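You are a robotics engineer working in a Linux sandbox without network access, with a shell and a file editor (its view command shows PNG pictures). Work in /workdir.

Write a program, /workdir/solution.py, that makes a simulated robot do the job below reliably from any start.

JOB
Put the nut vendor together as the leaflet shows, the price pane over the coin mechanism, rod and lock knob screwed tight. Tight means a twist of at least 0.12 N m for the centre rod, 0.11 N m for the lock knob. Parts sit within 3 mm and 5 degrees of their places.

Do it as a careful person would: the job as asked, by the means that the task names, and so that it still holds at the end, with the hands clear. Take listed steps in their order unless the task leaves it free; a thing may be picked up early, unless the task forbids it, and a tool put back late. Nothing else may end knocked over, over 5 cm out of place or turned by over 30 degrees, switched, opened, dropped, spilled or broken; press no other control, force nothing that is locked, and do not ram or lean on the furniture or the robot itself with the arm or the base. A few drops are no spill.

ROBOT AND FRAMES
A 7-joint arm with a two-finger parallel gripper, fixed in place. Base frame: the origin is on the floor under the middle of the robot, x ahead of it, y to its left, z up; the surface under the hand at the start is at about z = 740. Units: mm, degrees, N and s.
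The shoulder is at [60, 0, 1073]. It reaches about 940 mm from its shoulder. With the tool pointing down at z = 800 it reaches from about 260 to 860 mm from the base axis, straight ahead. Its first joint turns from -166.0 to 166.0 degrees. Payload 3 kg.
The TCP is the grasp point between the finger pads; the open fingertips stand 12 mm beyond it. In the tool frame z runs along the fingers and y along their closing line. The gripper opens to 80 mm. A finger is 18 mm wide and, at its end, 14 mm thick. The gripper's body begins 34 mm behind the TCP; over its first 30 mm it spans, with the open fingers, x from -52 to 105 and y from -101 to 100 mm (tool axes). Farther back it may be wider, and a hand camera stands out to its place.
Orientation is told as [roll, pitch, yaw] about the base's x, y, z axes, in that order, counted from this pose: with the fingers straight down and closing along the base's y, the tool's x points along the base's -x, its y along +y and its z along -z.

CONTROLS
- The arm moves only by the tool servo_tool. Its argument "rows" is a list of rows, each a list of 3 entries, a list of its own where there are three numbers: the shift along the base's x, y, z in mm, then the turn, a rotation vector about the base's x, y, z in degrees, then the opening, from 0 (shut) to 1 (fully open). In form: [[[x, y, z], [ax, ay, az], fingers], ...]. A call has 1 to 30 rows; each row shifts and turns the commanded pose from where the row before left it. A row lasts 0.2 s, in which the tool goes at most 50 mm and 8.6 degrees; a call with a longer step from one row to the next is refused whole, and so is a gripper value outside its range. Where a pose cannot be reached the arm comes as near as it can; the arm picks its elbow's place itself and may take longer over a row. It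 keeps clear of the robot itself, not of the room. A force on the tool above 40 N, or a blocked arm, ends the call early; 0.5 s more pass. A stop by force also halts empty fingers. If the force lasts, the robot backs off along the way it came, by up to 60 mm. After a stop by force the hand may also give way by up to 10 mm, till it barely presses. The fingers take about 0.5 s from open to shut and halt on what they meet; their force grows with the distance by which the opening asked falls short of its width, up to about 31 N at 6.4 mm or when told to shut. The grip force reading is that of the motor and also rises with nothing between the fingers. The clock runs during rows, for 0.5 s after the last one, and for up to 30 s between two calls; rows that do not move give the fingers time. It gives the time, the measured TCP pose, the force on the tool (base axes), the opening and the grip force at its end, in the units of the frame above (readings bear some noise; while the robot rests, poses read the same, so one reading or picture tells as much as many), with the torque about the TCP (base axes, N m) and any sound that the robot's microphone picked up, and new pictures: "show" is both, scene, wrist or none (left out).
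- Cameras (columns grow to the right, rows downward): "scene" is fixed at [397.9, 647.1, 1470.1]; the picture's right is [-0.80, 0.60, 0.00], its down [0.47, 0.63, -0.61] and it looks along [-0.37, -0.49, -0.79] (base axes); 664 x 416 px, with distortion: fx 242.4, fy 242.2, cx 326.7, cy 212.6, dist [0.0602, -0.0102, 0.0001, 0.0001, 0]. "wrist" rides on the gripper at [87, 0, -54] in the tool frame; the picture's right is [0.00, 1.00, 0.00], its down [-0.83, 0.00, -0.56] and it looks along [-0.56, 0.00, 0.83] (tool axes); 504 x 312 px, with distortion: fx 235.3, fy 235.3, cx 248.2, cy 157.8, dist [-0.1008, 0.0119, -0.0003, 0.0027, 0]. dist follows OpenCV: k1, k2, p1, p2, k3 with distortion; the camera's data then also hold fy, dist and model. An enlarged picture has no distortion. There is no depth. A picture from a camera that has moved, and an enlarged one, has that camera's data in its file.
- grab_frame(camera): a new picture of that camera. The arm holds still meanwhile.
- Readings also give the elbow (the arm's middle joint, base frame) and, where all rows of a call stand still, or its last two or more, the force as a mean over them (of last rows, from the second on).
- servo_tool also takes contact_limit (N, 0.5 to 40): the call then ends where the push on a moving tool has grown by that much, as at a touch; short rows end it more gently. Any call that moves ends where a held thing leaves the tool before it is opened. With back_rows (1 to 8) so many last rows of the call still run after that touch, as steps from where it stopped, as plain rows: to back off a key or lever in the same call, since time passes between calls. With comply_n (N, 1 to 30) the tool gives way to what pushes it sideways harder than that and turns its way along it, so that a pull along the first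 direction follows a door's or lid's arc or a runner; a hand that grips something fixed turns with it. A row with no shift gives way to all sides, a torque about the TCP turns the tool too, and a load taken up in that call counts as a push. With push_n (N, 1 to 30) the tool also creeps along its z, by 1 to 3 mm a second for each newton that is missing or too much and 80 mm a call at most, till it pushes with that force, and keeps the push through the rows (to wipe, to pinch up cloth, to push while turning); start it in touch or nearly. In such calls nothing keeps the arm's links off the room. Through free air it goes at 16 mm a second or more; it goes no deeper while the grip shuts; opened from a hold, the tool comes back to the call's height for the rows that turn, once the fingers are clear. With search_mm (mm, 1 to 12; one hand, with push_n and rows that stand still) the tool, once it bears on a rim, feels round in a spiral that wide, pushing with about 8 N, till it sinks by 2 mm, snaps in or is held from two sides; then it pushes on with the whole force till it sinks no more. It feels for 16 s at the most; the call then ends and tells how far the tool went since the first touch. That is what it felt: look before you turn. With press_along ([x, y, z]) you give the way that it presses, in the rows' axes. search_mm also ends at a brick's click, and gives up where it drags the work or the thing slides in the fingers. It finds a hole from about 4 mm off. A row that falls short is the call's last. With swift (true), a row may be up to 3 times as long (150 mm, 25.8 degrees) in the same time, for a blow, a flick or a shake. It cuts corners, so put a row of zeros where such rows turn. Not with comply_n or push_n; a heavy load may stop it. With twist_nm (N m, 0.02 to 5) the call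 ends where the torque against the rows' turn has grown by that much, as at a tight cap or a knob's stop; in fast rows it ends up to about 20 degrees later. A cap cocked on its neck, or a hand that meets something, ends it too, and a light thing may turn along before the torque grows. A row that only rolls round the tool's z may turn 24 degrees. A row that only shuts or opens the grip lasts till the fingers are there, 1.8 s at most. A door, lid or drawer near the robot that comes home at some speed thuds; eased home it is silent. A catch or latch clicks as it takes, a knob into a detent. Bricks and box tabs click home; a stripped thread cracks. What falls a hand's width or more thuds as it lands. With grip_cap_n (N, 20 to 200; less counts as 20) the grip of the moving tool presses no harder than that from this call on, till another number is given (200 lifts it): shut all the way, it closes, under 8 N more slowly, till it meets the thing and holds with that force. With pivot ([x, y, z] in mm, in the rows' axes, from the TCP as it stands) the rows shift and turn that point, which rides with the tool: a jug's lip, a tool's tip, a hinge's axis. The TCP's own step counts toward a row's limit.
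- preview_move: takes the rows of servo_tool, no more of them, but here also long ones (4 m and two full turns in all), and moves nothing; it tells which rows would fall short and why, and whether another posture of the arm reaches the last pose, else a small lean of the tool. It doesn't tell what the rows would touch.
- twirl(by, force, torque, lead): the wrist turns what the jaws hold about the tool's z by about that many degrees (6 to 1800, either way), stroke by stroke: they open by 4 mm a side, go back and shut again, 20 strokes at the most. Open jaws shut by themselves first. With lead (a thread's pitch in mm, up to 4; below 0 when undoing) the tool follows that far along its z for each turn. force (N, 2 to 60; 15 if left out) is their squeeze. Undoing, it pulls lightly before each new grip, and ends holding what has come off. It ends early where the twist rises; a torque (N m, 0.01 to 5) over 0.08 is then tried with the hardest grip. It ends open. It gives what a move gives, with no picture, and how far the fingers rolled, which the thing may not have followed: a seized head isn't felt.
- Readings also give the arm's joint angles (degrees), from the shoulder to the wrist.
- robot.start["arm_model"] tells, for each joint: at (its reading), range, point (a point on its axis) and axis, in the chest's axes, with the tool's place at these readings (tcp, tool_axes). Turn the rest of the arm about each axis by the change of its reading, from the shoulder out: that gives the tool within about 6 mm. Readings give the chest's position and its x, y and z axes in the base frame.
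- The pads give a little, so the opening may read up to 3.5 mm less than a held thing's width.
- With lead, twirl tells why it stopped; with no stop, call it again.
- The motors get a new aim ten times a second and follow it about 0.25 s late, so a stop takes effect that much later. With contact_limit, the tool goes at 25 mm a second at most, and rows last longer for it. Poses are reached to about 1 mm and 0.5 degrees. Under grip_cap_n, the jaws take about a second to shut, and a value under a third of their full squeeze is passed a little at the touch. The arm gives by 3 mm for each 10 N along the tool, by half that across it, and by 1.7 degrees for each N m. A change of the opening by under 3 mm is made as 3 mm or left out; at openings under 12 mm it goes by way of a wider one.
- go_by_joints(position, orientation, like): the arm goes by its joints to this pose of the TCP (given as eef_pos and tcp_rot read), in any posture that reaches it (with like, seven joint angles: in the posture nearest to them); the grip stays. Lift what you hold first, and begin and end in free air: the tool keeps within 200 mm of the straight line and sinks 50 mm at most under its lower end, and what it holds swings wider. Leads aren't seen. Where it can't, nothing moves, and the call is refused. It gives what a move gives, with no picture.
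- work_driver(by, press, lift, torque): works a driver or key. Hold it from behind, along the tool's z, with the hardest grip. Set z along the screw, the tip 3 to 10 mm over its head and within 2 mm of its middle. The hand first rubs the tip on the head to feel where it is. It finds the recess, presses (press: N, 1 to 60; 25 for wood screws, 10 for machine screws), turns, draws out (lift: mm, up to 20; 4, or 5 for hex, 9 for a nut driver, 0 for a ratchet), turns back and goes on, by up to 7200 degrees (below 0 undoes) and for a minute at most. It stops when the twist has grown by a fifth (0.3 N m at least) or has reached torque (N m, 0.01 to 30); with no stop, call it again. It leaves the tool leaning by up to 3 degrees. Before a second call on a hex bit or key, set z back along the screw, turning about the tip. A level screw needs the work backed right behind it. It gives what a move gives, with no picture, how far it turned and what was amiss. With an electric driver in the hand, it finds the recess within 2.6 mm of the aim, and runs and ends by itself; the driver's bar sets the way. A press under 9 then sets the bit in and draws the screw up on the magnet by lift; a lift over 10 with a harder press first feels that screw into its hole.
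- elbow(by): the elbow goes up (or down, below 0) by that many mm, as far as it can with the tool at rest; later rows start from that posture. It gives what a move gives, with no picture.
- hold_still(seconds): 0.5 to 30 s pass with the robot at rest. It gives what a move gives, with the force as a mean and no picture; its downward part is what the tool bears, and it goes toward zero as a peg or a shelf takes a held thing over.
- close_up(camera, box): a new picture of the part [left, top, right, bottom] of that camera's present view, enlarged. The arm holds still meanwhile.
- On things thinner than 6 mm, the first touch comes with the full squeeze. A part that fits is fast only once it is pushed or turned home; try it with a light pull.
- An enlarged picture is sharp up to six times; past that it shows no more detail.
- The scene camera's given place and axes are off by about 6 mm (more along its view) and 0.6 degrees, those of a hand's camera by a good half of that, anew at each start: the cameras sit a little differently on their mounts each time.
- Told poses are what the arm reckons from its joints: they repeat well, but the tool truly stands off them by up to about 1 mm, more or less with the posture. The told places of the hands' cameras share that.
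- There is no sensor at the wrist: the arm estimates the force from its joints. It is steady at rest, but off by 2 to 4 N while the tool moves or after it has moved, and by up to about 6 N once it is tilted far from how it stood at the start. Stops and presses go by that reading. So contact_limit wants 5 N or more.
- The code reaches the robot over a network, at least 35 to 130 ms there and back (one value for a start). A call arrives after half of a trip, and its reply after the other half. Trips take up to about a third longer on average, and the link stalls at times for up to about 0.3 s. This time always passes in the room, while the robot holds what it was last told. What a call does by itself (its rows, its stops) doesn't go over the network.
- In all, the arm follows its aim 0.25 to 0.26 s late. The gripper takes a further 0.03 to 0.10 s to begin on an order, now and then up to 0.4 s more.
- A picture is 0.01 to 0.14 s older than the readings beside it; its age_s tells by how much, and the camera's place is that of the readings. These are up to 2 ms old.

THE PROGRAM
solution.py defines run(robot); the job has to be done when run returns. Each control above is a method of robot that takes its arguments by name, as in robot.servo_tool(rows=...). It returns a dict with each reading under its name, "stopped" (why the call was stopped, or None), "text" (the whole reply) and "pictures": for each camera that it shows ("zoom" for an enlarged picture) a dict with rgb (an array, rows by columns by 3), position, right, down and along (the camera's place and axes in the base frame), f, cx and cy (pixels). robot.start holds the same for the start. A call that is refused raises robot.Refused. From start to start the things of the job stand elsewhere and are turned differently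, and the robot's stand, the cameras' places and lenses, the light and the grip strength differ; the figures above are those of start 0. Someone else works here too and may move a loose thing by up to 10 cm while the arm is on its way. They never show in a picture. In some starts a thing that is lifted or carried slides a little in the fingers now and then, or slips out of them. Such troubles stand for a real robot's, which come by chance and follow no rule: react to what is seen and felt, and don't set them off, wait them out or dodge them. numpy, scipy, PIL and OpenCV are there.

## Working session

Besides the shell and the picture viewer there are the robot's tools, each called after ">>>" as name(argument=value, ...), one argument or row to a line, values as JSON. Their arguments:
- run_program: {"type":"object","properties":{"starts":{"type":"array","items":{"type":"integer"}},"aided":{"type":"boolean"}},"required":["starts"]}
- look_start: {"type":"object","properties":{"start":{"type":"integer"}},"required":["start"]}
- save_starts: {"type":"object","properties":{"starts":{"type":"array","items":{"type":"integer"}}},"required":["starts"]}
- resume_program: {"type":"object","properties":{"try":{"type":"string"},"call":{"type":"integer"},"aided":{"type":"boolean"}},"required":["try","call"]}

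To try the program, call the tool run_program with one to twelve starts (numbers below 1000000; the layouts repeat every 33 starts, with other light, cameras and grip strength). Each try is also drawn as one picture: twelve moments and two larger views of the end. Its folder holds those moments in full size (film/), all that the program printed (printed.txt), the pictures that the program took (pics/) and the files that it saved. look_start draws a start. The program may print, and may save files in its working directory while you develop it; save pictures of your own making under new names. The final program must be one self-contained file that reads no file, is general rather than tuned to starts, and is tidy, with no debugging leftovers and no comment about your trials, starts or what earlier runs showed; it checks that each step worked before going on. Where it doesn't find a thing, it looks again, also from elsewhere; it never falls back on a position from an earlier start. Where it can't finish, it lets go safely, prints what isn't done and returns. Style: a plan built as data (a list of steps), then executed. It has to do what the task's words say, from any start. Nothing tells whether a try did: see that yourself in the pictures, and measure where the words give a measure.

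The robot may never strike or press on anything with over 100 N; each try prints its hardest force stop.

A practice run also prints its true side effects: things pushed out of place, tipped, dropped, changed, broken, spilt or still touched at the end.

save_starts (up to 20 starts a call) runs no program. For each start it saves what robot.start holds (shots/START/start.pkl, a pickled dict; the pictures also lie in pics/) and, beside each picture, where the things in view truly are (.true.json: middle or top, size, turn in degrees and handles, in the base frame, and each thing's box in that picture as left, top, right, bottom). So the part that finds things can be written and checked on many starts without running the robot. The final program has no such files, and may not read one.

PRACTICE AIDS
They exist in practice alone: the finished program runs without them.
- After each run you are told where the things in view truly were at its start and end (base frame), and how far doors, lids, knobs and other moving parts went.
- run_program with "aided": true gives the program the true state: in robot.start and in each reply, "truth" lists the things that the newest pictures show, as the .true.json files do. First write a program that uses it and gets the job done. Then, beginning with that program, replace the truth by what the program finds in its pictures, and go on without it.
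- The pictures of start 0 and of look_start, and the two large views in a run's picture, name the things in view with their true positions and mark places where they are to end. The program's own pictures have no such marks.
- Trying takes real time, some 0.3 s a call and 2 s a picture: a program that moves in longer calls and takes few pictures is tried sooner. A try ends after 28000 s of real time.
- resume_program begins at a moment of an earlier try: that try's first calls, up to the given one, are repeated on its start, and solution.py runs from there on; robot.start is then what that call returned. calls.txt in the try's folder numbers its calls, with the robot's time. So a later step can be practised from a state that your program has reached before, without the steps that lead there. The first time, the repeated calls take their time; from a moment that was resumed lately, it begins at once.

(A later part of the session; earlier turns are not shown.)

```bash
cd /workdir && cat dev/p4_arm.py dev/p5_bench.py
```

```text
# ---------------------------------------------------------------- the arm

DOWN = np.diag([-1.0, 1.0, -1.0])
SHOULDER = np.array([60.0, 0.0, 1073.0])


class Trouble(Exception):
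    """A step did not go as it should."""


def tool_pose(at, yaw, tilt=0.0):
    """Fingers down at that yaw; a tilt above 0 raises the camera's side."""
    return frame(turn((0, 0, yaw)) @ turn((0, tilt, 0)) @ DOWN, at)


def bearing(point):
    return np.degrees(np.arctan2(point[1], point[0] - SHOULDER[0]))


def radius(point):
    return np.hypot(point[0] - SHOULDER[0], point[1])


def heading(T):
    return np.degrees(np.arctan2(-T[0, 1], T[1, 1]))


def twist(T):
    """The tool's yaw against the arm's bearing, counted within the last joint's range."""
    return wrap(heading(T) - bearing(T[:3, 3]) - 45) + 45


def stretch(T):
    """The distance from the shoulder to the wrist that the pose takes."""
    d = T[:3, 3] - 207 * T[:3, 2] - SHOULDER
    along = d @ T[:3, 2]
    return np.hypot(norm(d - along * T[:3, 2]) - 88, along)


def reachable(T):
    return 130 < stretch(T) < 706 and -98 < twist(T) < 188


def within_reach(T):
    """T, drawn in toward the arm's foot as far as it has to be."""
    inward = -unit((T[:3, 3] - SHOULDER) * (1, 1, 0))
    while stretch(T) > 706 and radius(T[:3, 3]) > 300:
        T = shifted(T, 2 * inward)
    return T


def sweep(A, B):
    """Poses from A to B round the arm's foot, turning the way that the wrist allows."""
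    ends = [np.array([radius(T[:3, 3]), bearing(T[:3, 3]), T[2, 3], twist(T)]) for T in (A, B)]
    leans = [Rotation.from_matrix(turn((0, 0, -heading(T))) @ T[:3, :3] @ DOWN).as_rotvec(degrees=True) for T in (A, B)]
    d = ends[1] - ends[0]
    length = norm(np.array([d[0], np.radians(d[1]) * max(ends[0][0], ends[1][0]), d[2]]))
    n = int(max(length / 42, norm(np.r_[d[1] + d[3], leans[1] - leans[0]]) / 7.8)) + 1
    out = []
    for share in np.arange(1, n + 1) / n:
        r, b, z, t = ends[0] + share * d
        lean = leans[0] + share * (leans[1] - leans[0])
        out.append(frame(turn((0, 0, b + t)) @ turn(lean) @ DOWN,
                         (SHOULDER[0] + r * np.cos(np.radians(b)), r * np.sin(np.radians(b)), z)))
    return out


def line(A, B, step=40.0):
    """Poses from A to B on a straight line."""
    move = np.r_[B[:3, 3] - A[:3, 3], turn_between(A, B)]
    n = int(max(norm(move[:3]) / step, norm(move[3:]) / min(7.8, step))) + 1
    return [nudged(A, move * k / n, A[:3, 3]) for k in range(1, n + 1)]


def eased(start, poses):
    """The poses with a slow first and last row; none if they go nowhere."""
    if norm(poses[-1][:3, 3] - start[:3, 3]) + norm(turn_between(start, poses[-1])) < 0.01:
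        return []
    first, last = (np.r_[B[:3, 3] - A[:3, 3], turn_between(A, B)] for A, B in ((start, poses[0]), ([start, *poses][-2], poses[-1])))
    return [nudged(start, 0.3 * first, start[:3, 3]), *poses[:-1], nudged(poses[-1], -0.3 * last, poses[-1][:3, 3]), poses[-1]]


class Arm:
    """Keeps the measured pose and the commanded one, and turns poses into rows."""

    def __init__(self, robot):
        self.robot, self.opening = robot, 80.0
        self.read(robot.start)
        self.aim = self.pose

    def read(self, reply):
        self.reply = reply
        self.pose = frame(Rotation.from_euler("xyz", reply["tcp_rot"], degrees=True).as_matrix() @ DOWN, reply["eef_pos"])
        self.width, self.force = reply["width"], np.array(reply["force"])
        return reply["stopped"]

    @property
    def at(self):
        return self.pose[:3, 3]

    def rows(self, poses):
        return [[(B[:3, 3] - A[:3, 3]).tolist(), turn_between(A, B).tolist(), self.opening / 80]
                for A, B in zip([self.aim, *poses], poses)]

    def follow(self, poses, **options):
        """Goes through the poses; gives the reason if it was stopped."""
        for k in range(0, len(poses), 30):
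            stopped = self.read(self.robot.servo_tool(rows=self.rows(poses[k:k + 30]), **options))
            self.aim = poses[k:k + 30][-1]
            if stopped or "push_n" in options or norm(self.at - self.aim[:3, 3]) > 8:
                self.aim = self.pose
                return stopped
        return None

    def move(self, T, step=40.0, **options):
        return self.follow(line(self.aim, T, step), **options)

    def shift(self, by, step=40.0, **options):
        return self.move(shifted(self.aim, by), step, **options)

    def fingers(self, opening):
        self.opening = float(np.clip(opening, 0, 80))
        self.follow([self.aim])

    def error(self, T, point):
        """The shift of a point of the tool, and the turn, that are missing to the pose T."""
        return np.r_[apply(T, point) - apply(self.pose, point), turn_between(self.pose, T)]

    def land(self, T, point=(0, 0, 0), within=0.2, tries=6):
        """Brings a point of the tool exactly to where the pose T has it.

        The joints stick on very small moves, so each correction comes down from a little hop.
        """
        for k in range(tries):
            error = self.error(T, point)
            if norm(error[:2]) <= within and abs(error[2]) <= 0.5 and norm(error[3:]) <= 0.45:
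                break
            gain = np.where(np.abs(error) > 0.7, 1.0, 0.7)
            aim = nudged(self.aim, gain * error, apply(self.aim, point))
            stopped = self.follow([*line(self.aim, shifted(aim, 5 * UP)), shifted(aim, 2.5 * UP), aim])
            if stopped:
                return stopped
        return None


# ---------------------------------------------------------------- finding things

CELL = 4.0


def colour_classes(view):
    """Masks of the picture's colours, judged against the green of the table."""
    log = np.log(np.maximum(view.smooth, 0) + 4)
    green = log[..., 1] - (log[..., 0] + log[..., 2]) / 2
    table = (green > 0.11) & (green < 0.27) & (np.abs(log[..., 0] - log[..., 2]) < 0.28)
    if table.mean() < 0.03:
        return None
    log = log - np.median(log[table], 0)
    a, b, light = log[..., 0] - log[..., 1], log[..., 2] - log[..., 1], log.max(-1)
    plain = (a > 0.075) & (a < 0.33) & (b > 0.02) & (b < 0.35)
    return {"table": (np.abs(a) < 0.08) & (np.abs(b) < 0.08),
            "red": (a > 0.38) & (b > -0.1) & (b < 0.3),
            "orange": (b < -0.42) & (a > 0.3 - 0.2 * b),
            "yellow": (b < -0.65) & (a < 0.28 - 0.2 * b),
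            "wood": (a > 0.26) & (a < 0.56) & (b < -0.06) & (b > -0.5),
            "blue": (b > 0.3) & (a < 0.08),
            "white": plain & (light > 0.3),
            "paper": plain & (light > -0.05),
            "dark": plain & (light < -0.08),
            "grey": plain | (light < -0.9)}


def silhouette(view, items):
    """A mask of the pixels that the shapes cover."""
    mask = np.zeros(view.rgb.shape[:2], np.uint8)
    for shape, T in items:
        for prism in shape.prisms:
            if not prism.cut:
                pixels = np.clip(view.project(apply(T, prism.corners)), -3000, 3000)
                cv2.fillConvexPoly(mask, cv2.convexHull(np.round(pixels).astype(np.int32)), 1)
    return cv2.dilate(mask, np.ones((5, 5), np.uint8)) > 0


def largest_patch(mask, opening):
    """The convex outline (cells) of a mask's largest piece."""
    mask = cv2.morphologyEx(mask.astype(np.uint8), cv2.MORPH_OPEN, np.ones((opening, opening), np.uint8))
    contours = cv2.findContours(mask, cv2.RETR_EXTERNAL, cv2.CHAIN_APPROX_SIMPLE)[0]
    return cv2.convexHull(max(contours, key=cv2.contourArea)) if contours else None


class Chart:
    """What wide views show, laid out on a level grid round the robot."""

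    ORIGIN, SIZE = np.array([-500.0, -1100.0]), (420, 550)

    def __init__(self, views, table=None):
        self.views = [(view, classes) for view, classes in zip(views, map(colour_classes, views)) if classes]
        self.xy = self.ORIGIN + CELL * np.stack(np.meshgrid(*map(np.arange, self.SIZE)), -1)
        self.table = table
        if table is None:
            self.table = np.zeros(self.xy.shape[:2], np.uint8)
            outline = largest_patch(self.layer("table", 0) > 0.4, 7)
            if outline is not None:
                cv2.fillConvexPoly(self.table, outline, 1)

    def layer(self, colour, height, others=()):
        """How surely each cell shows the colour at that height, leaving out what the others hide."""
        points = np.dstack([self.xy, np.full(self.xy.shape[:2], TABLE + height)])
        total, weight = np.zeros((2, *points.shape[:2]))
        for view, classes in self.views:
            free = ~silhouette(view, [*view.screens, *others])
            pair = np.dstack([classes[colour] & free, free]).astype(np.float32)
            got = cv2.remap(pair, view.project(points).astype(np.float32), None, cv2.INTER_LINEAR)
            steep = unit(view.eye - points)[..., 2] ** 4
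            total, weight = total + steep * got[..., 0], weight + steep * got[..., 1]
        return (total / (weight + 0.01)).astype(np.float32)

    def on_table(self, point):
        cell = np.round((point[:2] - self.ORIGIN) / CELL).astype(int)
        return (cell >= 0).all() and (cell < self.SIZE).all() and self.table[cell[1], cell[0]] > 0

    def candidates(self, kind, others, count=5):
        """Rough poses at which the colours suggest such a part, the likeliest first."""
        width, length, middle, height = kind.patch
        layer = self.layer(kind.colour, height, others) * cv2.erode(self.table, np.ones((7, 7), np.uint8))
        half = int(np.hypot(width, length) / 2 / CELL) + 5
        offsets = CELL * np.stack(np.meshgrid(*[np.arange(-half, half + 1)] * 2), -1)
        yaws = np.arange(0, 90 if width == length else 180, 10)
        scores = []
        for yaw in yaws:
            beyond = (np.abs(offsets @ pose(yaw=yaw)[:2, :2]) - (width / 2, length / 2)).max(-1)
            inside, ring = beyond <= 0, (beyond > 2) & (beyond < 16)
            scores.append(cv2.filter2D(layer, -1, inside / inside.sum() - 0.7 * ring / ring.sum()))
        best, yaw = np.max(scores, 0), yaws[np.argmax(scores, 0)]
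        for _ in range(count):
            cell = np.unravel_index(best.argmax(), best.shape)
            if best[cell] < 0.08:
                return
            yield pose(*self.xy[cell], TABLE, yaw[cell]) @ pose(0, -middle)
            best[norm(self.xy - self.xy[cell]) < 20 + 0.5 * max(width, length)] = 0

    def leaflet(self):
        """The pose of the leaflet's lower edge: the side of the largest sheet that faces the robot."""
        paper = ((self.layer("paper", 0) > 0.45) & (self.table > 0)).astype(np.uint8)
        outline = largest_patch(cv2.morphologyEx(paper, cv2.MORPH_CLOSE, np.ones((3, 3), np.uint8)), 3)
        if outline is None:
            return None
        corners = self.ORIGIN + CELL * cv2.approxPolyDP(outline, 3, True)[:, 0]
        sides = [((a + b) / 2, b - a) for a, b in zip(corners, np.roll(corners, -1, 0))]
        middle, along = max(sides, key=lambda side: np.linalg.det([side[1], unit(side[0] - SHOULDER[:2])]))
        return pose(*middle, TABLE, np.degrees(np.arctan2(along[1], along[0]))) if norm(along) > 200 else None


class Thing:
    """A part, where it is believed to be, and what it stands in."""

    def __init__(self, kind, T, carrier=None):
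        self.kind, self.shape, self.pose, self.carrier = kind, kind.shape, T, carrier

    @property
    def middle(self):
        return apply(self.pose, self.shape.middle)

    @property
    def corners(self):
        return apply(self.pose, self.shape.corners)


def ring_pose(r, angle, z, tilt):
    return tool_pose((SHOULDER[0] + r * np.cos(np.radians(angle)), r * np.sin(np.radians(angle)), z), angle, tilt)


class Bench:
    """The arm, its camera and all that is known of the things on the table."""

    def __init__(self, robot):
        self.robot, self.arm = robot, Arm(robot)
        self.lens = robot.start["pictures"]["wrist"]
        self.camera = inv(self.arm.pose) @ View(self.lens).told
        self.mount = np.eye(4)
        self.things, self.chart = [], None
        self.held, self.in_hand = None, None

    def all(self, kind):
        return [thing for thing in self.things if thing.kind is kind]

    def others(self, *left_out):
        """Shapes and poses of the things, but for the given ones and what stands in them."""
        if self.held:
            self.held.pose = self.arm.pose @ self.in_hand
        return [(thing.shape, thing.pose) for thing in self.things if thing not in left_out]

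    def relocate(self, thing, T):
        """Notes a thing's new pose; what stands in it goes along."""
        for rider in self.things:
            if rider.carrier is thing:
                self.relocate(rider, T @ inv(thing.pose) @ rider.pose)
        thing.pose = T

    # ------------------------------------------------------------ moving

    def headroom(self, T):
        """How far the tool must rise from T to pass well over everything."""
        fingers = apply(T, finger_shape(round(self.arm.opening)).corners)
        pieces = [fingers, *[apply(T, prism.corners) for prism in PALM.prisms]]
        if self.held:
            pieces.append(apply(T @ self.in_hand, self.held.shape.corners))
        rise = TABLE + 25 - min(piece[:, 2].min() for piece in pieces)
        for shape, place in self.others(self.held):
            low, high = np.array([(p.low, p.high) for p in shape.prisms if not p.cut]).transpose(1, 0, 2)
            for piece in pieces:
                q = apply(inv(place), piece)
                under = ((q.min(0) - 15 < high) & (q.max(0) + 15 > low))[:, :2].all(1)
                if under.any():
                    rise = max(rise, high[under, 2].max() + 18 - q[:, 2].min())
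        return rise

    def travel(self, goal):
        """Goes up, over everything on the way, and down to the goal."""
        start = self.arm.aim
        level = max(start[2, 3], goal[2, 3])
        ends = [shifted(T, (level - T[2, 3]) * UP) for T in (start, goal)]
        rise = max(0, *[self.headroom(T) for T in sweep(*ends)])
        ends = [within_reach(shifted(T, rise * UP)) for T in ends]
        poses = []
        for leg in (line(start, ends[0]), [within_reach(T) for T in sweep(*ends)], line(ends[1], goal)):
            poses += eased((poses or [start])[-1], leg)
        stopped = self.arm.follow(poses)
        if stopped or norm(self.arm.at - goal[:3, 3]) > 8:
            raise Trouble(f"the arm did not get to its goal: {stopped}")

    def aimed(self, point, distance, turned, tilt):
        """The tool's pose whose camera looks at the point from that distance."""
        T = tool_pose((0, 0, 0), bearing(point) + turned, tilt)
        return shifted(T, point - apply(T @ self.camera, (0, 0, distance)))

    def overlook(self, point, turned=0):
        """Goes high over the point, to see it from as straight above as the arm allows."""
        poses = [self.aimed(point, (TABLE + 420 - point[2]) / np.cos(np.radians(34 - tilt)), turned, tilt)
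                 for tilt in (30, 22, 14, 6, -2, -10)]
        self.travel(next((T for T in poses if stretch(T) < 660), within_reach(poses[-1])))

    # ------------------------------------------------------------ looking

    def pixels(self, points):
        """Where the points lie in the hand camera's plain picture."""
        q = apply(inv(self.arm.pose @ self.camera @ self.mount), points)
        q = q[:, :2] / np.maximum(q[:, 2:], 20)
        square_radius = np.minimum((q ** 2).sum(1, keepdims=True), 2)
        k1, k2 = self.lens["dist"][:2]
        return q * (1 + k1 * square_radius + k2 * square_radius ** 2) * self.lens["f"] + (self.lens["cx"], self.lens["cy"])

    def picture(self, points=None, margin=8.0):
        """A view from the hand, enlarged so that it just holds the points with a margin (mm)."""
        size = np.array(self.lens["rgb"].shape[1::-1], float)
        middle, half = size / 2, size / 2
        if points is not None:
            around = margin * np.array([(1, 0, 0), (-1, 0, 0), (0, 1, 0), (0, -1, 0)])
            at = np.clip(self.pixels((points[:, None] + around).reshape(-1, 3)), 0, size)
            half = size / 2 * np.clip((np.ptp(at, axis=0) / size).max(), 1 / 6, 1)
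            middle = np.clip((at.min(0) + at.max(0)) / 2, half, size - half)
        box = np.clip(np.r_[middle - half, middle + half], 0, np.r_[size, size]).round(1).tolist()
        shot = self.robot.close_up(camera="wrist", box=box)["pictures"]["zoom"]
        return View(shot, self.mount, [(finger_shape(round(self.arm.width)), self.arm.pose)])

    def in_good_view(self, points):
        eye = self.arm.pose @ self.camera
        q = apply(inv(eye), points)
        steep = unit(eye[:3, 3] - points)[:, 2].min() > 0.8
        return steep and q[:, 2].min() > 150 and (np.abs(q[:, :2] / q[:, 2:] + (0, 0.12)) < (0.75, 0.38)).all()

    def inspect(self, kind, rough, others, turned=0):
        """Takes a close look at a place where such a part may stand."""
        corners = apply(rough, kind.shape.corners)
        if turned or not self.in_good_view(corners):
            self.overlook(corners.mean(0), turned)
        slack = ON_TABLE if self.all(BODY) else UNCALIBRATED
        return match(self.picture(corners, 30), kind, rough, 24, others, any_yaw=True, slack=slack)

    def find(self, kind, chart, others, turned=0):
        """The pose of such a part among what the chart suggests, or None."""
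        for rough in chart.candidates(kind, others):
            found = self.inspect(kind, rough, others, turned)
            if found.share >= kind.enough and found.points > 30:
                return found.pose
        return None

    def draw_chart(self, offset=0):
        """Looks over the whole table, from an inner ring of places and then from an outer one."""
        views = []
        way = 1 if bearing(self.arm.at) < 0 else -1
        for angle in way * np.arange(-80, 81, 40) + offset:
            self.travel(ring_pose(400, angle, 1170, 20))
            views.append(self.picture())
        self.chart = Chart(views)
        for angle in way * np.arange(104, -105, -26) + offset:
            if self.chart.on_table(ring_pose(720, angle, 0, 0)[:3, 3]):
                self.travel(ring_pose(650, angle, 1130, 14))
                views.append(self.picture())
        self.chart = Chart(views)

    def calibrate(self, body):
        """Finds how the camera really sits on the hand, from views of the body from four sides."""
        views = []
        body.pose = pose(*body.pose[:2, 3], TABLE, yaw_of(body.pose))
        for turned, tilt in ((180, 24), (95, 8), (10, 24), (-75, 8)):
            T = self.aimed(body.middle, 300, turned, tilt)
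            if reachable(T):
                self.travel(shifted(T, max(0, self.headroom(T)) * UP))
                views.append(self.picture(body.corners))
        seen = [match(view, BODY, body.pose, 14, slack=UNCALIBRATED).pose for view in views]

        def mount(values):
            return frame(turn(values[3:6]), values[:3])

        def place(k, values):
            T = shifted(nudged(body.pose, values[6:12], body.middle), values[12 + 3 * k:15 + 3 * k])
            return views[k].pose @ inv(views[k].told @ mount(values)) @ T

        slack = np.r_[3, 3, 3, 0.3, 0.3, 0.3, ON_TABLE, [0.25] * 3 * len(views)]
        values = np.r_[np.zeros(12), np.ravel([T[:3, 3] - body.pose[:3, 3] for T in seen])]
        items = [(view, body.shape, functools.partial(place, k), ()) for k, view in enumerate(views)]
        values, good, counts = adjust(items, slack, values, (6, 5, 4, 3, 2, 1.5, 1.5))
        if len(views) < 2 or good.sum() < 0.4 * counts.sum():
            raise Trouble("the camera could not be calibrated on the body")
        self.mount, body.pose = mount(values), nudged(body.pose, values[6:12], body.middle)
        for view, _ in self.chart.views:
            view.pose = view.told @ self.mount

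    def yellowness(self, pane, views):
        """The share of yellow where a pane at that pose would bear the price label."""
        label = apply(pane, [(x, 0, z) for x in range(-36, 37, 6) for z in range(50, 79, 4)])
        total, weight = 0.0, 0.02
        for view, classes in views:
            at = view.project(label)
            u, v = np.round(at[view.within(at) & ~view.hidden(label)]).astype(int).T
            facing = abs(unit(view.eye - label[0]) @ pane[:3, 1]) * view.scale(label[0]) / len(label)
            total, weight = total + facing * classes["yellow"][v, u].sum(), weight + facing * len(u)
        return total / weight

    def add(self, kind, T):
        """Notes a thing, and with a rack the parts that stand in it."""
        thing = Thing(kind, T)
        self.things.append(thing)
        if kind is POST_RACK:
            self.things += [Thing(POST, T @ pose(x, y, 5), thing) for x, y in POST_HOLES]
            self.things.append(Thing(ROD, T @ pose(*ROD_HOLE, 5), thing))
        if kind is PANE_RACK:
            places = sorted((T @ pose(0, y, 5) for y in SLOTS), key=lambda at: -self.yellowness(at, self.chart.views))
            self.things += [Thing(PANE if k else PRICE_PANE, at, thing) for k, at in enumerate(places)]
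        return thing

    def take_stock(self):
        """Finds all parts; what is missed is looked for again from other places."""
        missing = [BODY, LID, DECK, POST_RACK, PANE_RACK, DRAWER, WHEEL, COVER, SLEEVE, SLEEVE, SLEEVE, MECHANISM, KNOB]
        for offset, turned in ((0, 0), (13, 50), (-9, -50)):
            self.draw_chart(offset)
            leaflet = None if self.all(LEAFLET) else self.chart.leaflet()
            if leaflet is not None:
                self.add(LEAFLET, leaflet)
            for kind in list(missing):
                T = self.find(kind, self.chart, self.others(), turned)
                if T is not None:
                    missing.remove(kind)
                    thing = self.add(kind, T)
                    if kind is BODY:
                        self.calibrate(thing)
            if not missing:
                return
        raise Trouble("not found: " + ", ".join(kind.name for kind in missing))
```

```bash
cd /workdir && cat dev/p6_grasp.py dev/p7_job.py dev/tail.py dev/t_job.py dev/core.py sheet.sh; ls runs shots | head -80
```

```text
# ---------------------------------------------------------------- choosing a grasp

ANY = tuple(range(0, 360, 15))

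# at: the TCP on the part; yaws: the tool's yaws there; spare: how much wider than the part the fingers open
Grip = namedtuple("Grip", "at yaws width spare")

GRIPS = {
    MECHANISM.name: [Grip((0, -1.8, 49.3), (0, 180), 8.5, 14)],
    DRAWER.name: [Grip((0, 0, 68), (90, 270), 4, 16)],
    DECK.name: [Grip((x, y, 24.5), yaws, 23.9, 11) for x, y, yaws in ((53, 0, (90, 270)), (-53, 0, (90, 270)), (0, 53, (0, 180)))],
    WHEEL.name: [Grip((0, 0, 27), ANY, 22.2, 14)],
    SLEEVE.name: [Grip((0, 0, 26.5), ANY, 27, 14)],
    COVER.name: [Grip((0, -28, 17), (90, 270), 3.4, 16)],
    ROD.name: [Grip((0, 0, 80), ANY, 16, 12)],
    POST.name: [Grip((0, 0, 107), (0, 90, 180, 270), 13.8, 12)],
    PANE.name: [Grip((0, 0, 91), (0, 180), 3, 13)],
    PRICE_PANE.name: [Grip((0, 0, 91), (0, 180), 3, 13)],
    LID.name: [Grip((0, 0, 23), ANY, 39.3, 14)],
    KNOB.name: [Grip((0, 0, 15), ANY, 27, 14)],
}

# tool: the tool's pose on the part; turn: the part's yaw on its seat; early: how far above it the part is let go
Grasp = namedtuple("Grasp", "cost grip tool turn early")


def grip_pose(grip, yaw, tilt):
    """The tool's pose on the part; tilted fingers reach no lower than upright ones."""
    T = tool_pose(grip.at, yaw, tilt)
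    return shifted(T, (grip.at[2] - 11.5 - apply(T, [(-9, 0, 11.5), (9, 0, 11.5)])[:, 2].min()) * UP)


def release_opening(grip):
    return max(grip.width + 6, 12.5)


def clearance(T, opening, items, pads=True):
    """The least distance from the hand at T to the shapes and the table; below 0 if they meet."""
    fingers = finger_shape(round(opening))
    boxes = [*PALM.prisms, *[p for p in fingers.prisms if pads or p.z1 < 0]]
    low, high = np.array([(p.low, p.high) for p in boxes]).transpose(1, 0, 2)
    tips = apply(T, np.vstack([p.corners for p in boxes]))
    least = tips[:, 2].min() - TABLE
    for shape, place in items:
        if norm(apply(place, shape.middle) - T[:3, 3]) > 190 + norm(shape.high - shape.middle):
            continue
        q = apply(inv(T) @ place, shape.rims)[:, None]
        beyond = np.maximum(low - q, q - high)
        least = min(least, (norm(np.maximum(beyond, 0)) + np.minimum(beyond.max(-1), 0)).min())
        for drop in (0, 1, 2, 4, 8):
            if drop < least + 1 and shape.holds(apply(inv(place), tips - drop * UP)).any():
                least = drop - 1
    return least


def strain(T, rise):
    """How awkward the arm is at T and `rise` above it; infinite if it cannot get there."""
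    if not (reachable(T) and reachable(shifted(T, rise * UP))):
        return np.inf
    return max(0, stretch(T) - 670) / 8 + max(0, abs(twist(T) - 45) - 110) / 12 + abs(twist(T)) / 150


def crowding(gap):
    return np.inf if gap < 0.4 else 6 / (gap + 1) if gap < 12 else 0.0


def choose_grasp(part, seat, lift, entry, others, tilts):
    """The easiest grasp with which the part can be both taken and brought to its seat, or None."""
    period = part.kind.period or 15
    options = []
    for grip in GRIPS[part.kind.name]:
        for yaw, tilt in itertools.product(grip.yaws, tilts):
            tool = grip_pose(grip, yaw, tilt)
            taking = strain(part.pose @ tool, lift) + abs(tilt) / 5 + max(0, -tilt) / 10
            for turned in np.arange(0, 360, period) if taking < np.inf else ():
                cost = taking + strain(seat @ pose(yaw=turned) @ tool, entry + 15)
                options.append((cost, grip, yaw, tilt, turned))

    @functools.lru_cache(maxsize=None)
    def at_pick(grip, yaw, tilt):
        T = part.pose @ grip_pose(grip, yaw, tilt)
        own = clearance(T, grip.width + grip.spare, [(part.shape, part.pose)], pads=False)
        return crowding(min(own, clearance(T, grip.width + grip.spare, others)))

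    @functools.lru_cache(maxsize=None)
    def at_seat(grip, yaw, tilt, turned):
        T = seat @ pose(yaw=turned) @ grip_pose(grip, yaw, tilt)
        return min((crowding(clearance(shifted(T, early * UP), release_opening(grip), others)) + 1.5 * early, early)
                   for early in (0, 1, 2, 4, 7, 10) if early < 0.3 * entry)

    best = None
    for cost, grip, yaw, tilt, turned in sorted(options):
        if cost >= (best.cost if best else np.inf):
            break
        if at_pick(grip, yaw, tilt) < np.inf:
            same = (grip, (yaw + turned) % 360, tilt, 0) if grip.yaws is ANY else (grip, yaw, tilt, turned)
            placing, early = at_seat(*same)
            cost += at_pick(grip, yaw, tilt) + placing
            if cost < (best.cost if best else np.inf):
                best = Grasp(cost, grip, grip_pose(grip, yaw, tilt), turned, early)
    return best


# ---------------------------------------------------------------- the job

# onto: the part that takes it; seat: its pose on that part; entry: how far above the seat they first meet
Step = namedtuple("Step", "kind onto seat entry torque", defaults=(None,))

PLAN = [
    Step(MECHANISM, BODY, pose(0, -62.5, 39.6), 44.4),
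    Step(DRAWER, BODY, pose(0, 38.7, 11), 72),
    Step(DECK, BODY, pose(0, 0, 77.6), 50),
    Step(WHEEL, DECK, pose(0, 0, 10.9), 40),
    *[Step(SLEEVE, WHEEL, pose(x, y, 1.7), 12) for x, y in POCKETS],
    Step(COVER, DECK, pose(0, 0, 35), 16),
    Step(ROD, BODY, pose(0, 0, 114.7), 13.3, torque=0.12),
    *[Step(POST, DECK, pose(x, y, 10.9), 16) for x, y in CORNERS],
    Step(PRICE_PANE, DECK, pose(0, -54.6, 26.8), 94),
    *[Step(PANE, DECK, pose(yaw=yaw) @ pose(0, -54.6, 26.8), 94) for yaw in (90, 180, 270)],
    Step(LID, DECK, pose(0, 0, 120), 28),
    Step(KNOB, LID, pose(0, 0, 21.3), 7, torque=0.11),
]

TILTS = (0, 8, -8, 16, -16, 22, -22, 28, -28, 34)


class Fitter(Bench):
    """Takes the parts one by one and sets them on their seats."""

    def __init__(self, robot):
        super().__init__(robot)
        self.seated = []

    def recheck(self, thing, span=5):
        """Looks at a thing where it should be and notes its exact pose; False if it is not there."""
        view = self.picture(thing.corners, span + 3)
        found = match(view, thing.kind, thing.pose, span, self.others(thing))
        if found.share < thing.kind.enough or found.points < 30:
            return False
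        self.relocate(thing, found.pose)
        return True

    def lift_of(self, part):
        return 30.0

    def take(self, part, step):
        """Grasps the part and lifts it."""
        arm = self.arm
        seat = self.all(step.onto)[0].pose @ step.seat
        grasp = choose_grasp(part, seat, 45, step.entry, self.others(part), TILTS)
        if grasp is None:
            raise Trouble("no grasp")
        print("  grasp", round(grasp.cost, 1), grasp.grip.at, "tilt", round(np.degrees(np.arccos(-grasp.tool[2, 2]))), "twist", round(twist(part.pose @ grasp.tool)),
              round(twist(seat @ pose(yaw=grasp.turn) @ grasp.tool)), "early", grasp.early)
        arm.opening = grasp.grip.width + grasp.grip.spare
        self.travel(shifted(part.pose @ grasp.tool, 45 * UP))
        if not self.recheck(part):
            raise Trouble("not there")
        T = pose(*part.pose[:3, 3], yaw_of(part.pose)) @ grasp.tool
        aim = nudged(T, arm.error(arm.aim, (0, 0, 0)), T[:3, 3])
        if arm.follow([*line(arm.aim, shifted(aim, 25 * UP)), *line(shifted(aim, 25 * UP), aim, 5)], contact_limit=8):
            raise Trouble("met something")
        missed = arm.error(T, (0, 0, 0))[:3] @ T[:3, :3]
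        arm.fingers(0)
        print("  width", arm.width, arm.reply["finger_force"], "missed", missed.round(1), arm.force)
        if abs(arm.width + 1 - grasp.grip.width) > 2.5:
            raise Trouble("wrong width")
        self.held, self.in_hand = part, shifted(inv(grasp.tool), missed * (1, 0, 1))
        part.carrier = None
        self.look_in_hand((0.6, 0.4, 0.3, 0.5, 0.3, 1.5), grasp)
        if arm.shift(30 * UP, 5, contact_limit=20):
            raise Trouble("stuck")
        print("  lifted", arm.force, arm.width)
        return grasp

    def look_in_hand(self, slack, grasp):
        part, arm = self.held, self.arm
        others = self.others(part)
        view = self.picture(part.corners, 5)
        found = fit([view], part.shape, part.pose, slack, others, about=grasp.tool[:3, 3], axes=arm.pose[:3, :3])
        self.in_hand = inv(arm.pose) @ found.pose
        return found

    def look_for_slip(self, grasp):
        """Finds the held part anew, which may have slid down or swung in the fingers."""
        part, tool = self.held, self.arm.pose
        others = self.others(part)
        view = self.picture(np.vstack([part.corners, part.corners - 8 * UP]), 3)
        options = dict(about=grasp.tool[:3, 3], axes=tool[:3, :3])
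        fits = [fit([view], part.shape, part.pose, (0.3, 0.3, 0.3, 0.5, 0.5, 0.5), others, **options)]
        across = np.cross(tool[:3, 1], UP)
        for drops in np.arange(1, 13, 0.5).reshape(3, -1):
            swung = [nudged(part.pose, np.r_[0, 0, 0, angle * tool[:3, 1]], tool[:3, 3]) for angle in (-3, 0, 3)]
            shifts = np.array([x * across - z * UP for x in np.arange(-1.5, 1.6, 0.5) for z in drops])
            for start in scan(view, part.shape, swung, shifts, 0.6, others):
                fits.append(fit([view], part.shape, start, (1, 0.3, 1, 1, 2, 0.5), others, **options))
        found = max(fits, key=lambda f: f.share + 0.06 * (f is fits[0]))
        print("  slip", ((inv(tool) @ found.pose)[:3, 3] - self.in_hand[:3, 3]).round(2), np.round([f.share for f in fits], 2))
        self.in_hand = inv(tool) @ found.pose
        return found

    def set_down(self, step, grasp):
        """Brings the held part over its seat, lowers it in and lets go."""
        arm, part, base = self.arm, self.held, self.all(step.onto)[0]

        def goal(height):
            return shifted(base.pose @ step.seat @ pose(yaw=grasp.turn), height * UP) @ inv(self.in_hand)

        self.travel(goal(step.entry + 22))
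        self.look_for_slip(grasp)
        found = fit([self.picture(base.corners, 5)], base.shape, base.pose, (3, 3, 0.3, 0.1, 0.1, 3), self.others(base))
        self.relocate(base, found.pose)
        tip = self.in_hand[:3, 3]
        arm.move(nudged(goal(step.entry + 3), arm.error(arm.aim, (0, 0, 0)), arm.at), 8)
        arm.land(goal(step.entry + 3), tip)
        print("  landed", arm.error(goal(step.entry + 3), tip).round(2), arm.force)
        stopped = arm.shift(-(step.entry + 3 - grasp.early + (0 if grasp.early else 2)) * UP, 2.5, contact_limit=7)
        left = -arm.error(goal(0), tip)[2]
        print("  lowered", bool(stopped), (-arm.error(goal(0), tip)).round(2), arm.force)
        if step.torque:
            reply = self.robot.twirl(by=1800, force=25, torque=step.torque * 1.4, lead=1.0)
            print(reply["text"][:600])
            arm.read(reply)
            arm.aim, arm.opening = arm.pose, arm.width
            print("  screwed", (-arm.error(goal(0), tip)).round(2), arm.force)
        elif left > grasp.early + 2:
            raise Trouble("jammed")
        arm.fingers(release_opening(grasp.grip))
        self.held, part.carrier = None, base
        part.pose = base.pose @ step.seat @ pose(yaw=grasp.turn)
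        self.seated.append(part)
        arm.shift(40 * UP, 10, contact_limit=10)
        fit([self.picture(part.corners, 8)], part.shape, part.pose, (2, 2, 2, 1, 1, 3), self.others(part))

    def do(self, step):
        part = min((thing for thing in self.all(step.kind) if thing not in self.seated), key=lambda thing: radius(thing.middle))
        self.set_down(step, self.take(part, step))


# ================================================================ DEV ONLY
import pickle as _pickle, sys as _sys, os as _os, time as _time
_LOG=[]; _T0=_time.time()
def _draw(view,items,others=(),text=None,scale=1):
    im=cv2.resize(np.ascontiguousarray(view.rgb[:,:,::-1]),None,fx=scale,fy=scale,interpolation=cv2.INTER_CUBIC)
    for shape,T in items:
        p,t=view.visible(shape,T,others)
        if not len(p): continue
        at,n=view.lines(T,p,t); off,st=view.edges_near(at,n,1.5)
        for a,o,s in zip(at,off,st):
            q=((a+0.5)*scale-0.5)*16
            cv2.circle(im,(int(q[0]),int(q[1])),10,(0,255,0) if abs(o)<0.9 and s>0.2 else (255,0,255),-1,cv2.LINE_AA,4)
    if text: cv2.putText(im,text,(3,14),0,0.5,(0,255,255),1)
    return im
def _names(): return {id(v.shape):k for k,v in globals().items() if isinstance(v,Kind) and k!='PRICE_PANE'}|{id(v):'='+k for k,v in globals().items() if isinstance(v,Shape)}
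def _items(items):
    n=_names(); return [(n[id(s)],T.copy()) for s,T in items if id(s) in n]
class _Robot:
    def __init__(s,r): s._r=r; s.start=r.start; s.Refused=r.Refused; s.n=0; s.npic=0; s.clock=0
    def __getattr__(s,name):
        f=getattr(s._r,name)
        def g(**k):
            s.n+=1; r=f(**k); s.clock=r.get('clock',s.clock)
            if r.get('stopped') and VERBOSE: print(f'   #{s.n} stop:',r['stopped'][:150])
            if name=='close_up': s.npic+=1; s.last=r['pictures']['zoom']
            return r
        return g
VERBOSE=True
_lastview=[None]
_pic=Bench.picture
def _picture(self,*a,**k):
    v=_pic(self,*a,**k); v.n=self.robot.n; _lastview[0]=v
    with open('log.pkl','ab') as f: _pickle.dump(dict(n=v.n,pic=self.robot.last,T=self.arm.pose,w=self.arm.width,mount=self.mount,by=_sys._getframe(1).f_code.co_name),f)
    return v
Bench.picture=_picture
def _note(tag,views,shape,prior,others,r,**more):
    name=_names().get(id(shape),'?'); v=views[0]; d=r.pose[:3,3]-prior[:3,3]
    txt=f"{v.n} {tag} {name} {r.share:.2f}/{r.points}"
    if VERBOSE: print('   ',txt,'at',r.pose[:3,3].round(1),round(yaw_of(r.pose),1),'d',d.round(2),turn_between(prior,r.pose).round(1))
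    _os.makedirs('dbg',exist_ok=True); cv2.imwrite(f'dbg/{v.n:04d}_{tag}_{name.strip("=")}.jpg',_draw(v,[(shape,r.pose)],others,txt),[1,92])
    with open('fits.pkl','ab') as f: _pickle.dump(dict(n=[v.n for v in views],tag=tag,name=name,prior=prior,others=_items(others),pose=r.pose,share=r.share,points=r.points,**more),f)
_match,_fit=match,fit; _depth=[0]
def match(view,kind,rough,span,others=(),**k):
    _depth[0]+=1
    try: r=_match(view,kind,rough,span,others,**k)
    finally: _depth[0]-=1
    _note(_sys._getframe(1).f_code.co_name,[view],kind.shape,rough,others,r,span=span,k=k); return r
def fit(views,shape,prior,slack,others=(),**k):
    r=_fit(views,shape,prior,slack,others,**k)
    if not _depth[0] and _sys._getframe(1).f_code.co_name!='look_for_slip': _note(_sys._getframe(1).f_code.co_name,views,shape,prior,others,r,slack=slack,k=k)
    return r
np.set_printoptions(suppress=True,linewidth=200)

_slip=Fitter.look_for_slip
def _look_for_slip(self,*a):
    prior=self.arm.pose@self.in_hand; r=_slip(self,*a); _note('slip',[_lastview[0]],self.held.shape,prior,self.others(self.held),r); return r
Fitter.look_for_slip=_look_for_slip
def _save(b,k):
    ix={id(t):i for i,t in enumerate(b.things)}; names={id(v):n for n,v in globals().items() if isinstance(v,Kind)}
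    d=dict(things=[(names[id(t.kind)],t.pose,ix.get(id(t.carrier))) for t in b.things],seated=[ix[id(t)] for t in b.seated],mount=b.mount,camera=b.camera,lens=b.lens,
           aim=b.arm.aim,opening=b.arm.opening,table=b.chart.table,n=b.robot.n,k=k)
    _pickle.dump(d,open(f'state{k}.pkl','wb'))
def _restore(robot):
    "resume: /workdir/resume.txt holds the path of a state file"
    d=_pickle.load(open(open('/workdir/resume.txt').read().strip(),'rb'))
    r=_Robot(robot); r.n=d['n']; rep=robot.hold_still(seconds=0.5); r.n+=1
    r.start=dict(rep,pictures=dict(wrist=d['lens'])); b=Fitter(r)
    b.things=[Thing(globals()[n],T) for n,T,_ in d['things']]
    for t,(_,_,c) in zip(b.things,d['things']): t.carrier=None if c is None else b.things[c]
    b.seated=[b.things[i] for i in d['seated']]; b.mount=d['mount']; b.camera=d['camera']; b.arm.aim=d['aim']; b.arm.opening=d['opening']
    b.chart=Chart([],d['table']); return b,d['k']
def run(robot):
    global VERBOSE
    if 'arm_model' in robot.start and robot.start.get('clock',0)<0.5:
        b=Fitter(_Robot(robot)); VERBOSE=False; b.take_stock(); VERBOSE=True; k0=0
        print('mount',b.mount[:3,3].round(2),turn_between(np.eye(4),b.mount).round(2))
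    else: b,k0=_restore(robot)
    try:
        for k in range(k0,min(len(PLAN),int(open('/workdir/last.txt').read()))):
            _save(b,k); print(f'STEP {k} {PLAN[k].kind.name} after call {b.robot.n} clock {b.robot.clock:.0f} real {_time.time()-_T0:.0f}')
            b.do(PLAN[k])
        _save(b,k+1); print('END after call',b.robot.n)
    except Trouble as e: print('TROUBLE',e)
import pickle,sys,os
for _f in ('p1_geom','p2_vision','p3_parts','p4_arm','p5_bench'): exec(open(f'/workdir/dev/{_f}.py').read())
sys.path.insert(0,'/workdir')
from tools_mont import mont
def tukey(error, width): return np.clip(1 - (error / width) ** 2, 0, 1) ** 2
def load(run): return pickle.load(open(f'/workdir/runs/{run}/log.pkl','rb'))
def draw(view,items,scale=2,others=(),crop=None,text=None):
    im=cv2.resize(np.ascontiguousarray(view.rgb[:,:,::-1]),None,fx=scale,fy=scale,interpolation=cv2.INTER_CUBIC)
    allp=[]
    for shape,T in items:
        p,t=view.visible(shape,T,others)
        if not len(p): continue
        at,n=view.lines(T,p,t); off,st=view.edges_near(at,n,1.5); allp.append(at)
        for a,o,s in zip(at,off,st):
            c=(0,255,0) if abs(o)<0.9 and s>0.2 else (255,0,255)
            q=((a+0.5)*scale-0.5)*16
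            cv2.circle(im,(int(q[0]),int(q[1])),12,c,-1,cv2.LINE_AA,4)
    if crop is not None and allp:
        a=np.vstack(allp)*scale; lo=np.maximum(a.min(0)-crop,0).astype(int); hi=(a.max(0)+crop).astype(int); im=np.ascontiguousarray(im[lo[1]:hi[1],lo[0]:hi[0]])
    if text: cv2.putText(im,text,(3,14),0,0.5,(0,255,255),1)
    return im
def ortho(view,T,xr,yr,ppm=6,grid=10):
    "picture on the plane z=0 of frame T"
    xs=np.arange(xr[0],xr[1],1/ppm); ys=np.arange(yr[1],yr[0],-1/ppm)
    X,Y=np.meshgrid(xs,ys); P=apply(T,np.stack([X,Y,0*X],-1)); uv=view.project(P).astype(np.float32)
    im=cv2.remap(np.ascontiguousarray(view.rgb[:,:,::-1]),uv,None,cv2.INTER_CUBIC); ov=im.copy()
    for x in np.arange(np.ceil(xr[0]/grid)*grid,xr[1],grid):
        u=int(round((x-xr[0])*ppm)); cv2.line(ov,(u,0),(u,im.shape[0]),(0,255,255),1); cv2.putText(im,'%g'%x,(u+2,10),0,0.35,(0,255,255),1);cv2.putText(ov,'%g'%x,(u+2,10),0,0.35,(0,255,255),1)
    for y in np.arange(np.ceil(yr[0]/grid)*grid,yr[1],grid):
        v=int(round((yr[1]-y)*ppm)); cv2.line(ov,(0,v),(im.shape[1],v),(0,255,255),1); cv2.putText(im,'%g'%y,(0,v-2),0,0.35,(0,255,255),1);cv2.putText(ov,'%g'%y,(0,v-2),0,0.35,(0,255,255),1)
    return cv2.addWeighted(im,0.7,ov,0.3,0)
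XZ=frame(np.array([[1,0,0],[0,0,-1],[0,1,0.]]))  # plane x,z
YZ=frame(np.array([[0,0,1],[1,0,0],[0,1,0.]]))  # plane y,z
def bundle(objs,mount=np.eye(4),free_mount=True,view_sigma=(0.35,0.03),reaches=(8,6,4,3,2,1.5,1.5,1.5),verbose=True):
    """objs: list of dict(make,dims,free,T,views,slack)."""
    allv=[]
    for o in objs:
        for v in o['views']:
            if not any(v is a for a in allv): allv.append(v)
    for v in allv: v.corr=getattr(v,'corr',np.zeros(6))
    def setp(v,m,c): v.pose=nudged(v.told@m,c,v.told[:3,3])
    idx={}; n=6
    for i,v in enumerate(allv): idx[id(v)]=n; n+=6
    for o in objs: o['i']=n; n+=6+len(o['free']); o.setdefault('T0',o['T'].copy()); o.setdefault('d0',dict(o['dims']))
    for reach in reaches:
        Js=[];E=[];W=[]
        for o in objs:
            sh=o['make'](**o['dims']); alts=[]
            for k in o['free']:
                alts.append(o['make'](**{**o['dims'],k:o['dims'][k]+1e-3}))
            T=o['T']; o['n']=0
            for v in o['views']:
                setp(v,mount,v.corr); eye=apply(inv(T),v.eye)
                p,t,ow=sh.edges_from(eye); keep=v.within(v.project(apply(T,p)))&(norm(np.cross(unit(eye-p),t))>0.2)
                keep[keep]=~v.hidden(apply(T,p[keep]+0.15*ow[keep]),[(sh,T),*o.get('others',[])])
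                if keep.sum()<5: continue
                p=p[keep];t=t[keep]; at,nn=v.lines(T,p,t); off,st=v.edges_near(at,nn,reach)
                J=np.zeros((len(p),n)); P=apply(T,p)
                for j,s in enumerate(0.01*np.eye(6)):
                    J[:,o['i']+j]=((v.project(apply(nudged(T,s,T[:3,3]),p))-at)*nn).sum(1)/0.01
                    setp(v,mount@frame(turn(s[3:]),s[:3]),v.corr); J[:,j]=((v.project(P)-at)*nn).sum(1)/0.01
                    setp(v,mount,v.corr+s); J[:,idx[id(v)]+j]=((v.project(P)-at)*nn).sum(1)/0.01
                    setp(v,mount,v.corr)
                for j,a in enumerate(alts):
                    q=a.edges_from(eye)[0]
                    if len(q)!=len(keep): continue
                    J[:,o['i']+6+j]=np.clip(((v.project(apply(T,q[keep]))-at)*nn).sum(1)/1e-3,-50,50)
                Js.append(J);E.append(off);W.append(st)
        J=np.vstack(Js);e=np.concatenate(E);st=np.concatenate(W)
        pr=np.zeros(n);cur=np.zeros(n)
        pr[:6]=1/np.array([4,4,4,.5,.5,.5])**2 if free_mount else 1e8
        if free_mount: cur[:6]=np.r_[mount[:3,3],turn_between(np.eye(4),mount)]
        for v in allv: i=idx[id(v)]; pr[i:i+6]=1/np.repeat(view_sigma,3)**2; cur[i:i+6]=v.corr
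        for o in objs:
            i=o['i']; pr[i:i+6]=1/np.array(o['slack'],float)**2; cur[i:i+6]=np.r_[o['T'][:3,3]-o['T0'][:3,3],turn_between(o['T0'],o['T'])]
            pr[i+6:i+6+len(o['free'])]=1/2**2; cur[i+6:i+6+len(o['free'])]=[o['dims'][k]-o['d0'][k] for k in o['free']]
        s=np.zeros(n)
        for wd in (1.5,1,0.7,0.7):
            w=st*tukey(e-J@s,wd*reach)*0.2/0.35**2; H=J.T@(J*w[:,None])+np.diag(pr); s=np.linalg.solve(H,J.T@(w*e)-pr*cur)
        mount=mount@frame(turn(s[3:6]),s[:3])
        for v in allv: v.corr=v.corr+s[idx[id(v)]:idx[id(v)]+6]; setp(v,mount,v.corr)
        for o in objs:
            i=o['i']; o['T']=nudged(o['T'],s[i:i+6],o['T'][:3,3])
            for j,k in enumerate(o['free']): o['dims'][k]+=s[i+6+j]
    sd=np.sqrt(np.diag(np.linalg.inv(H))); r=e-J@s
    if verbose:
        print('share',np.mean((abs(r)<0.9)&(st>0.2)).round(2),'rms',np.std(r[(abs(r)<0.9)&(st>0.2)]).round(2),'mount',mount[:3,3].round(2),turn_between(np.eye(4),mount).round(3),sd[:6].round(2))
        for o in objs:
            print(o['make'].__name__,o['T'][:3,3].round(2),round(yaw_of(o['T']),2),'lean',round(lean_of(o['T']),2),' '.join(f"{k}={o['dims'][k]:.2f}({sd[o['i']+6+j]:.2f})" for j,k in enumerate(o['free'])))
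    return mount
def stream(path):
    out=[]
    with open(path,'rb') as f:
        while True:
            try: out.append(pickle.load(f))
            except EOFError: return out
def views_of(run,mount=None):
    "call number -> View"
    L=stream(f'/workdir/runs/{run}/log.pkl'); out={}
    for l in L:
        v=View(l['pic'],L[-1]['mount'] if mount is None else mount,[(finger_shape(round(l['w'])),l['T'])]); v.n=l['n']; v.T=l['T']; v.by=l['by']; v.run=run; out[l['n']]=v
    return out
def fits_of(run): return stream(f'/workdir/runs/{run}/fits.pkl')
def shape_of(name): return globals()[name[1:]] if name[0]=='=' else globals()[name].shape
def others_of(f): return [(shape_of(n),T) for n,T in f['others']]
np.set_printoptions(precision=2,suppress=True,linewidth=200)
#!/bin/bash
# sheet.sh run from to [cols] [scale]: overlays of calls from..to
python3 - "$@" <<'P'
import sys,glob,os; sys.path.insert(0,'/workdir')
from tools_mont import *
run,a,b=sys.argv[1],int(sys.argv[2]),int(sys.argv[3])
f=[x for x in sorted(glob.glob(f'/workdir/runs/{run}/dbg/*.jpg')) if a<=int(os.path.basename(x)[:4])<=b]
mont(f,int(sys.argv[4]) if len(sys.argv)>4 else 3,'/workdir/tmp/m.png',float(sys.argv[5]) if len(sys.argv)>5 else 1,False)
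P
runs:
002_start1
003_start7
004_start7
005_start7
006_start7
007_start7
008_start5
009_start5
010_start10
010_start12
010_start15
010_start17
010_start2
010_start3
010_start6
010_start9
011_start2
011_start7
012_start3
013_start3
014_start3
015_start3
016_start3
017_start3

shots:
0
1
10
11
12
13
14
15
16
17
18
19
2
3
4
5
6
7
8
9
```

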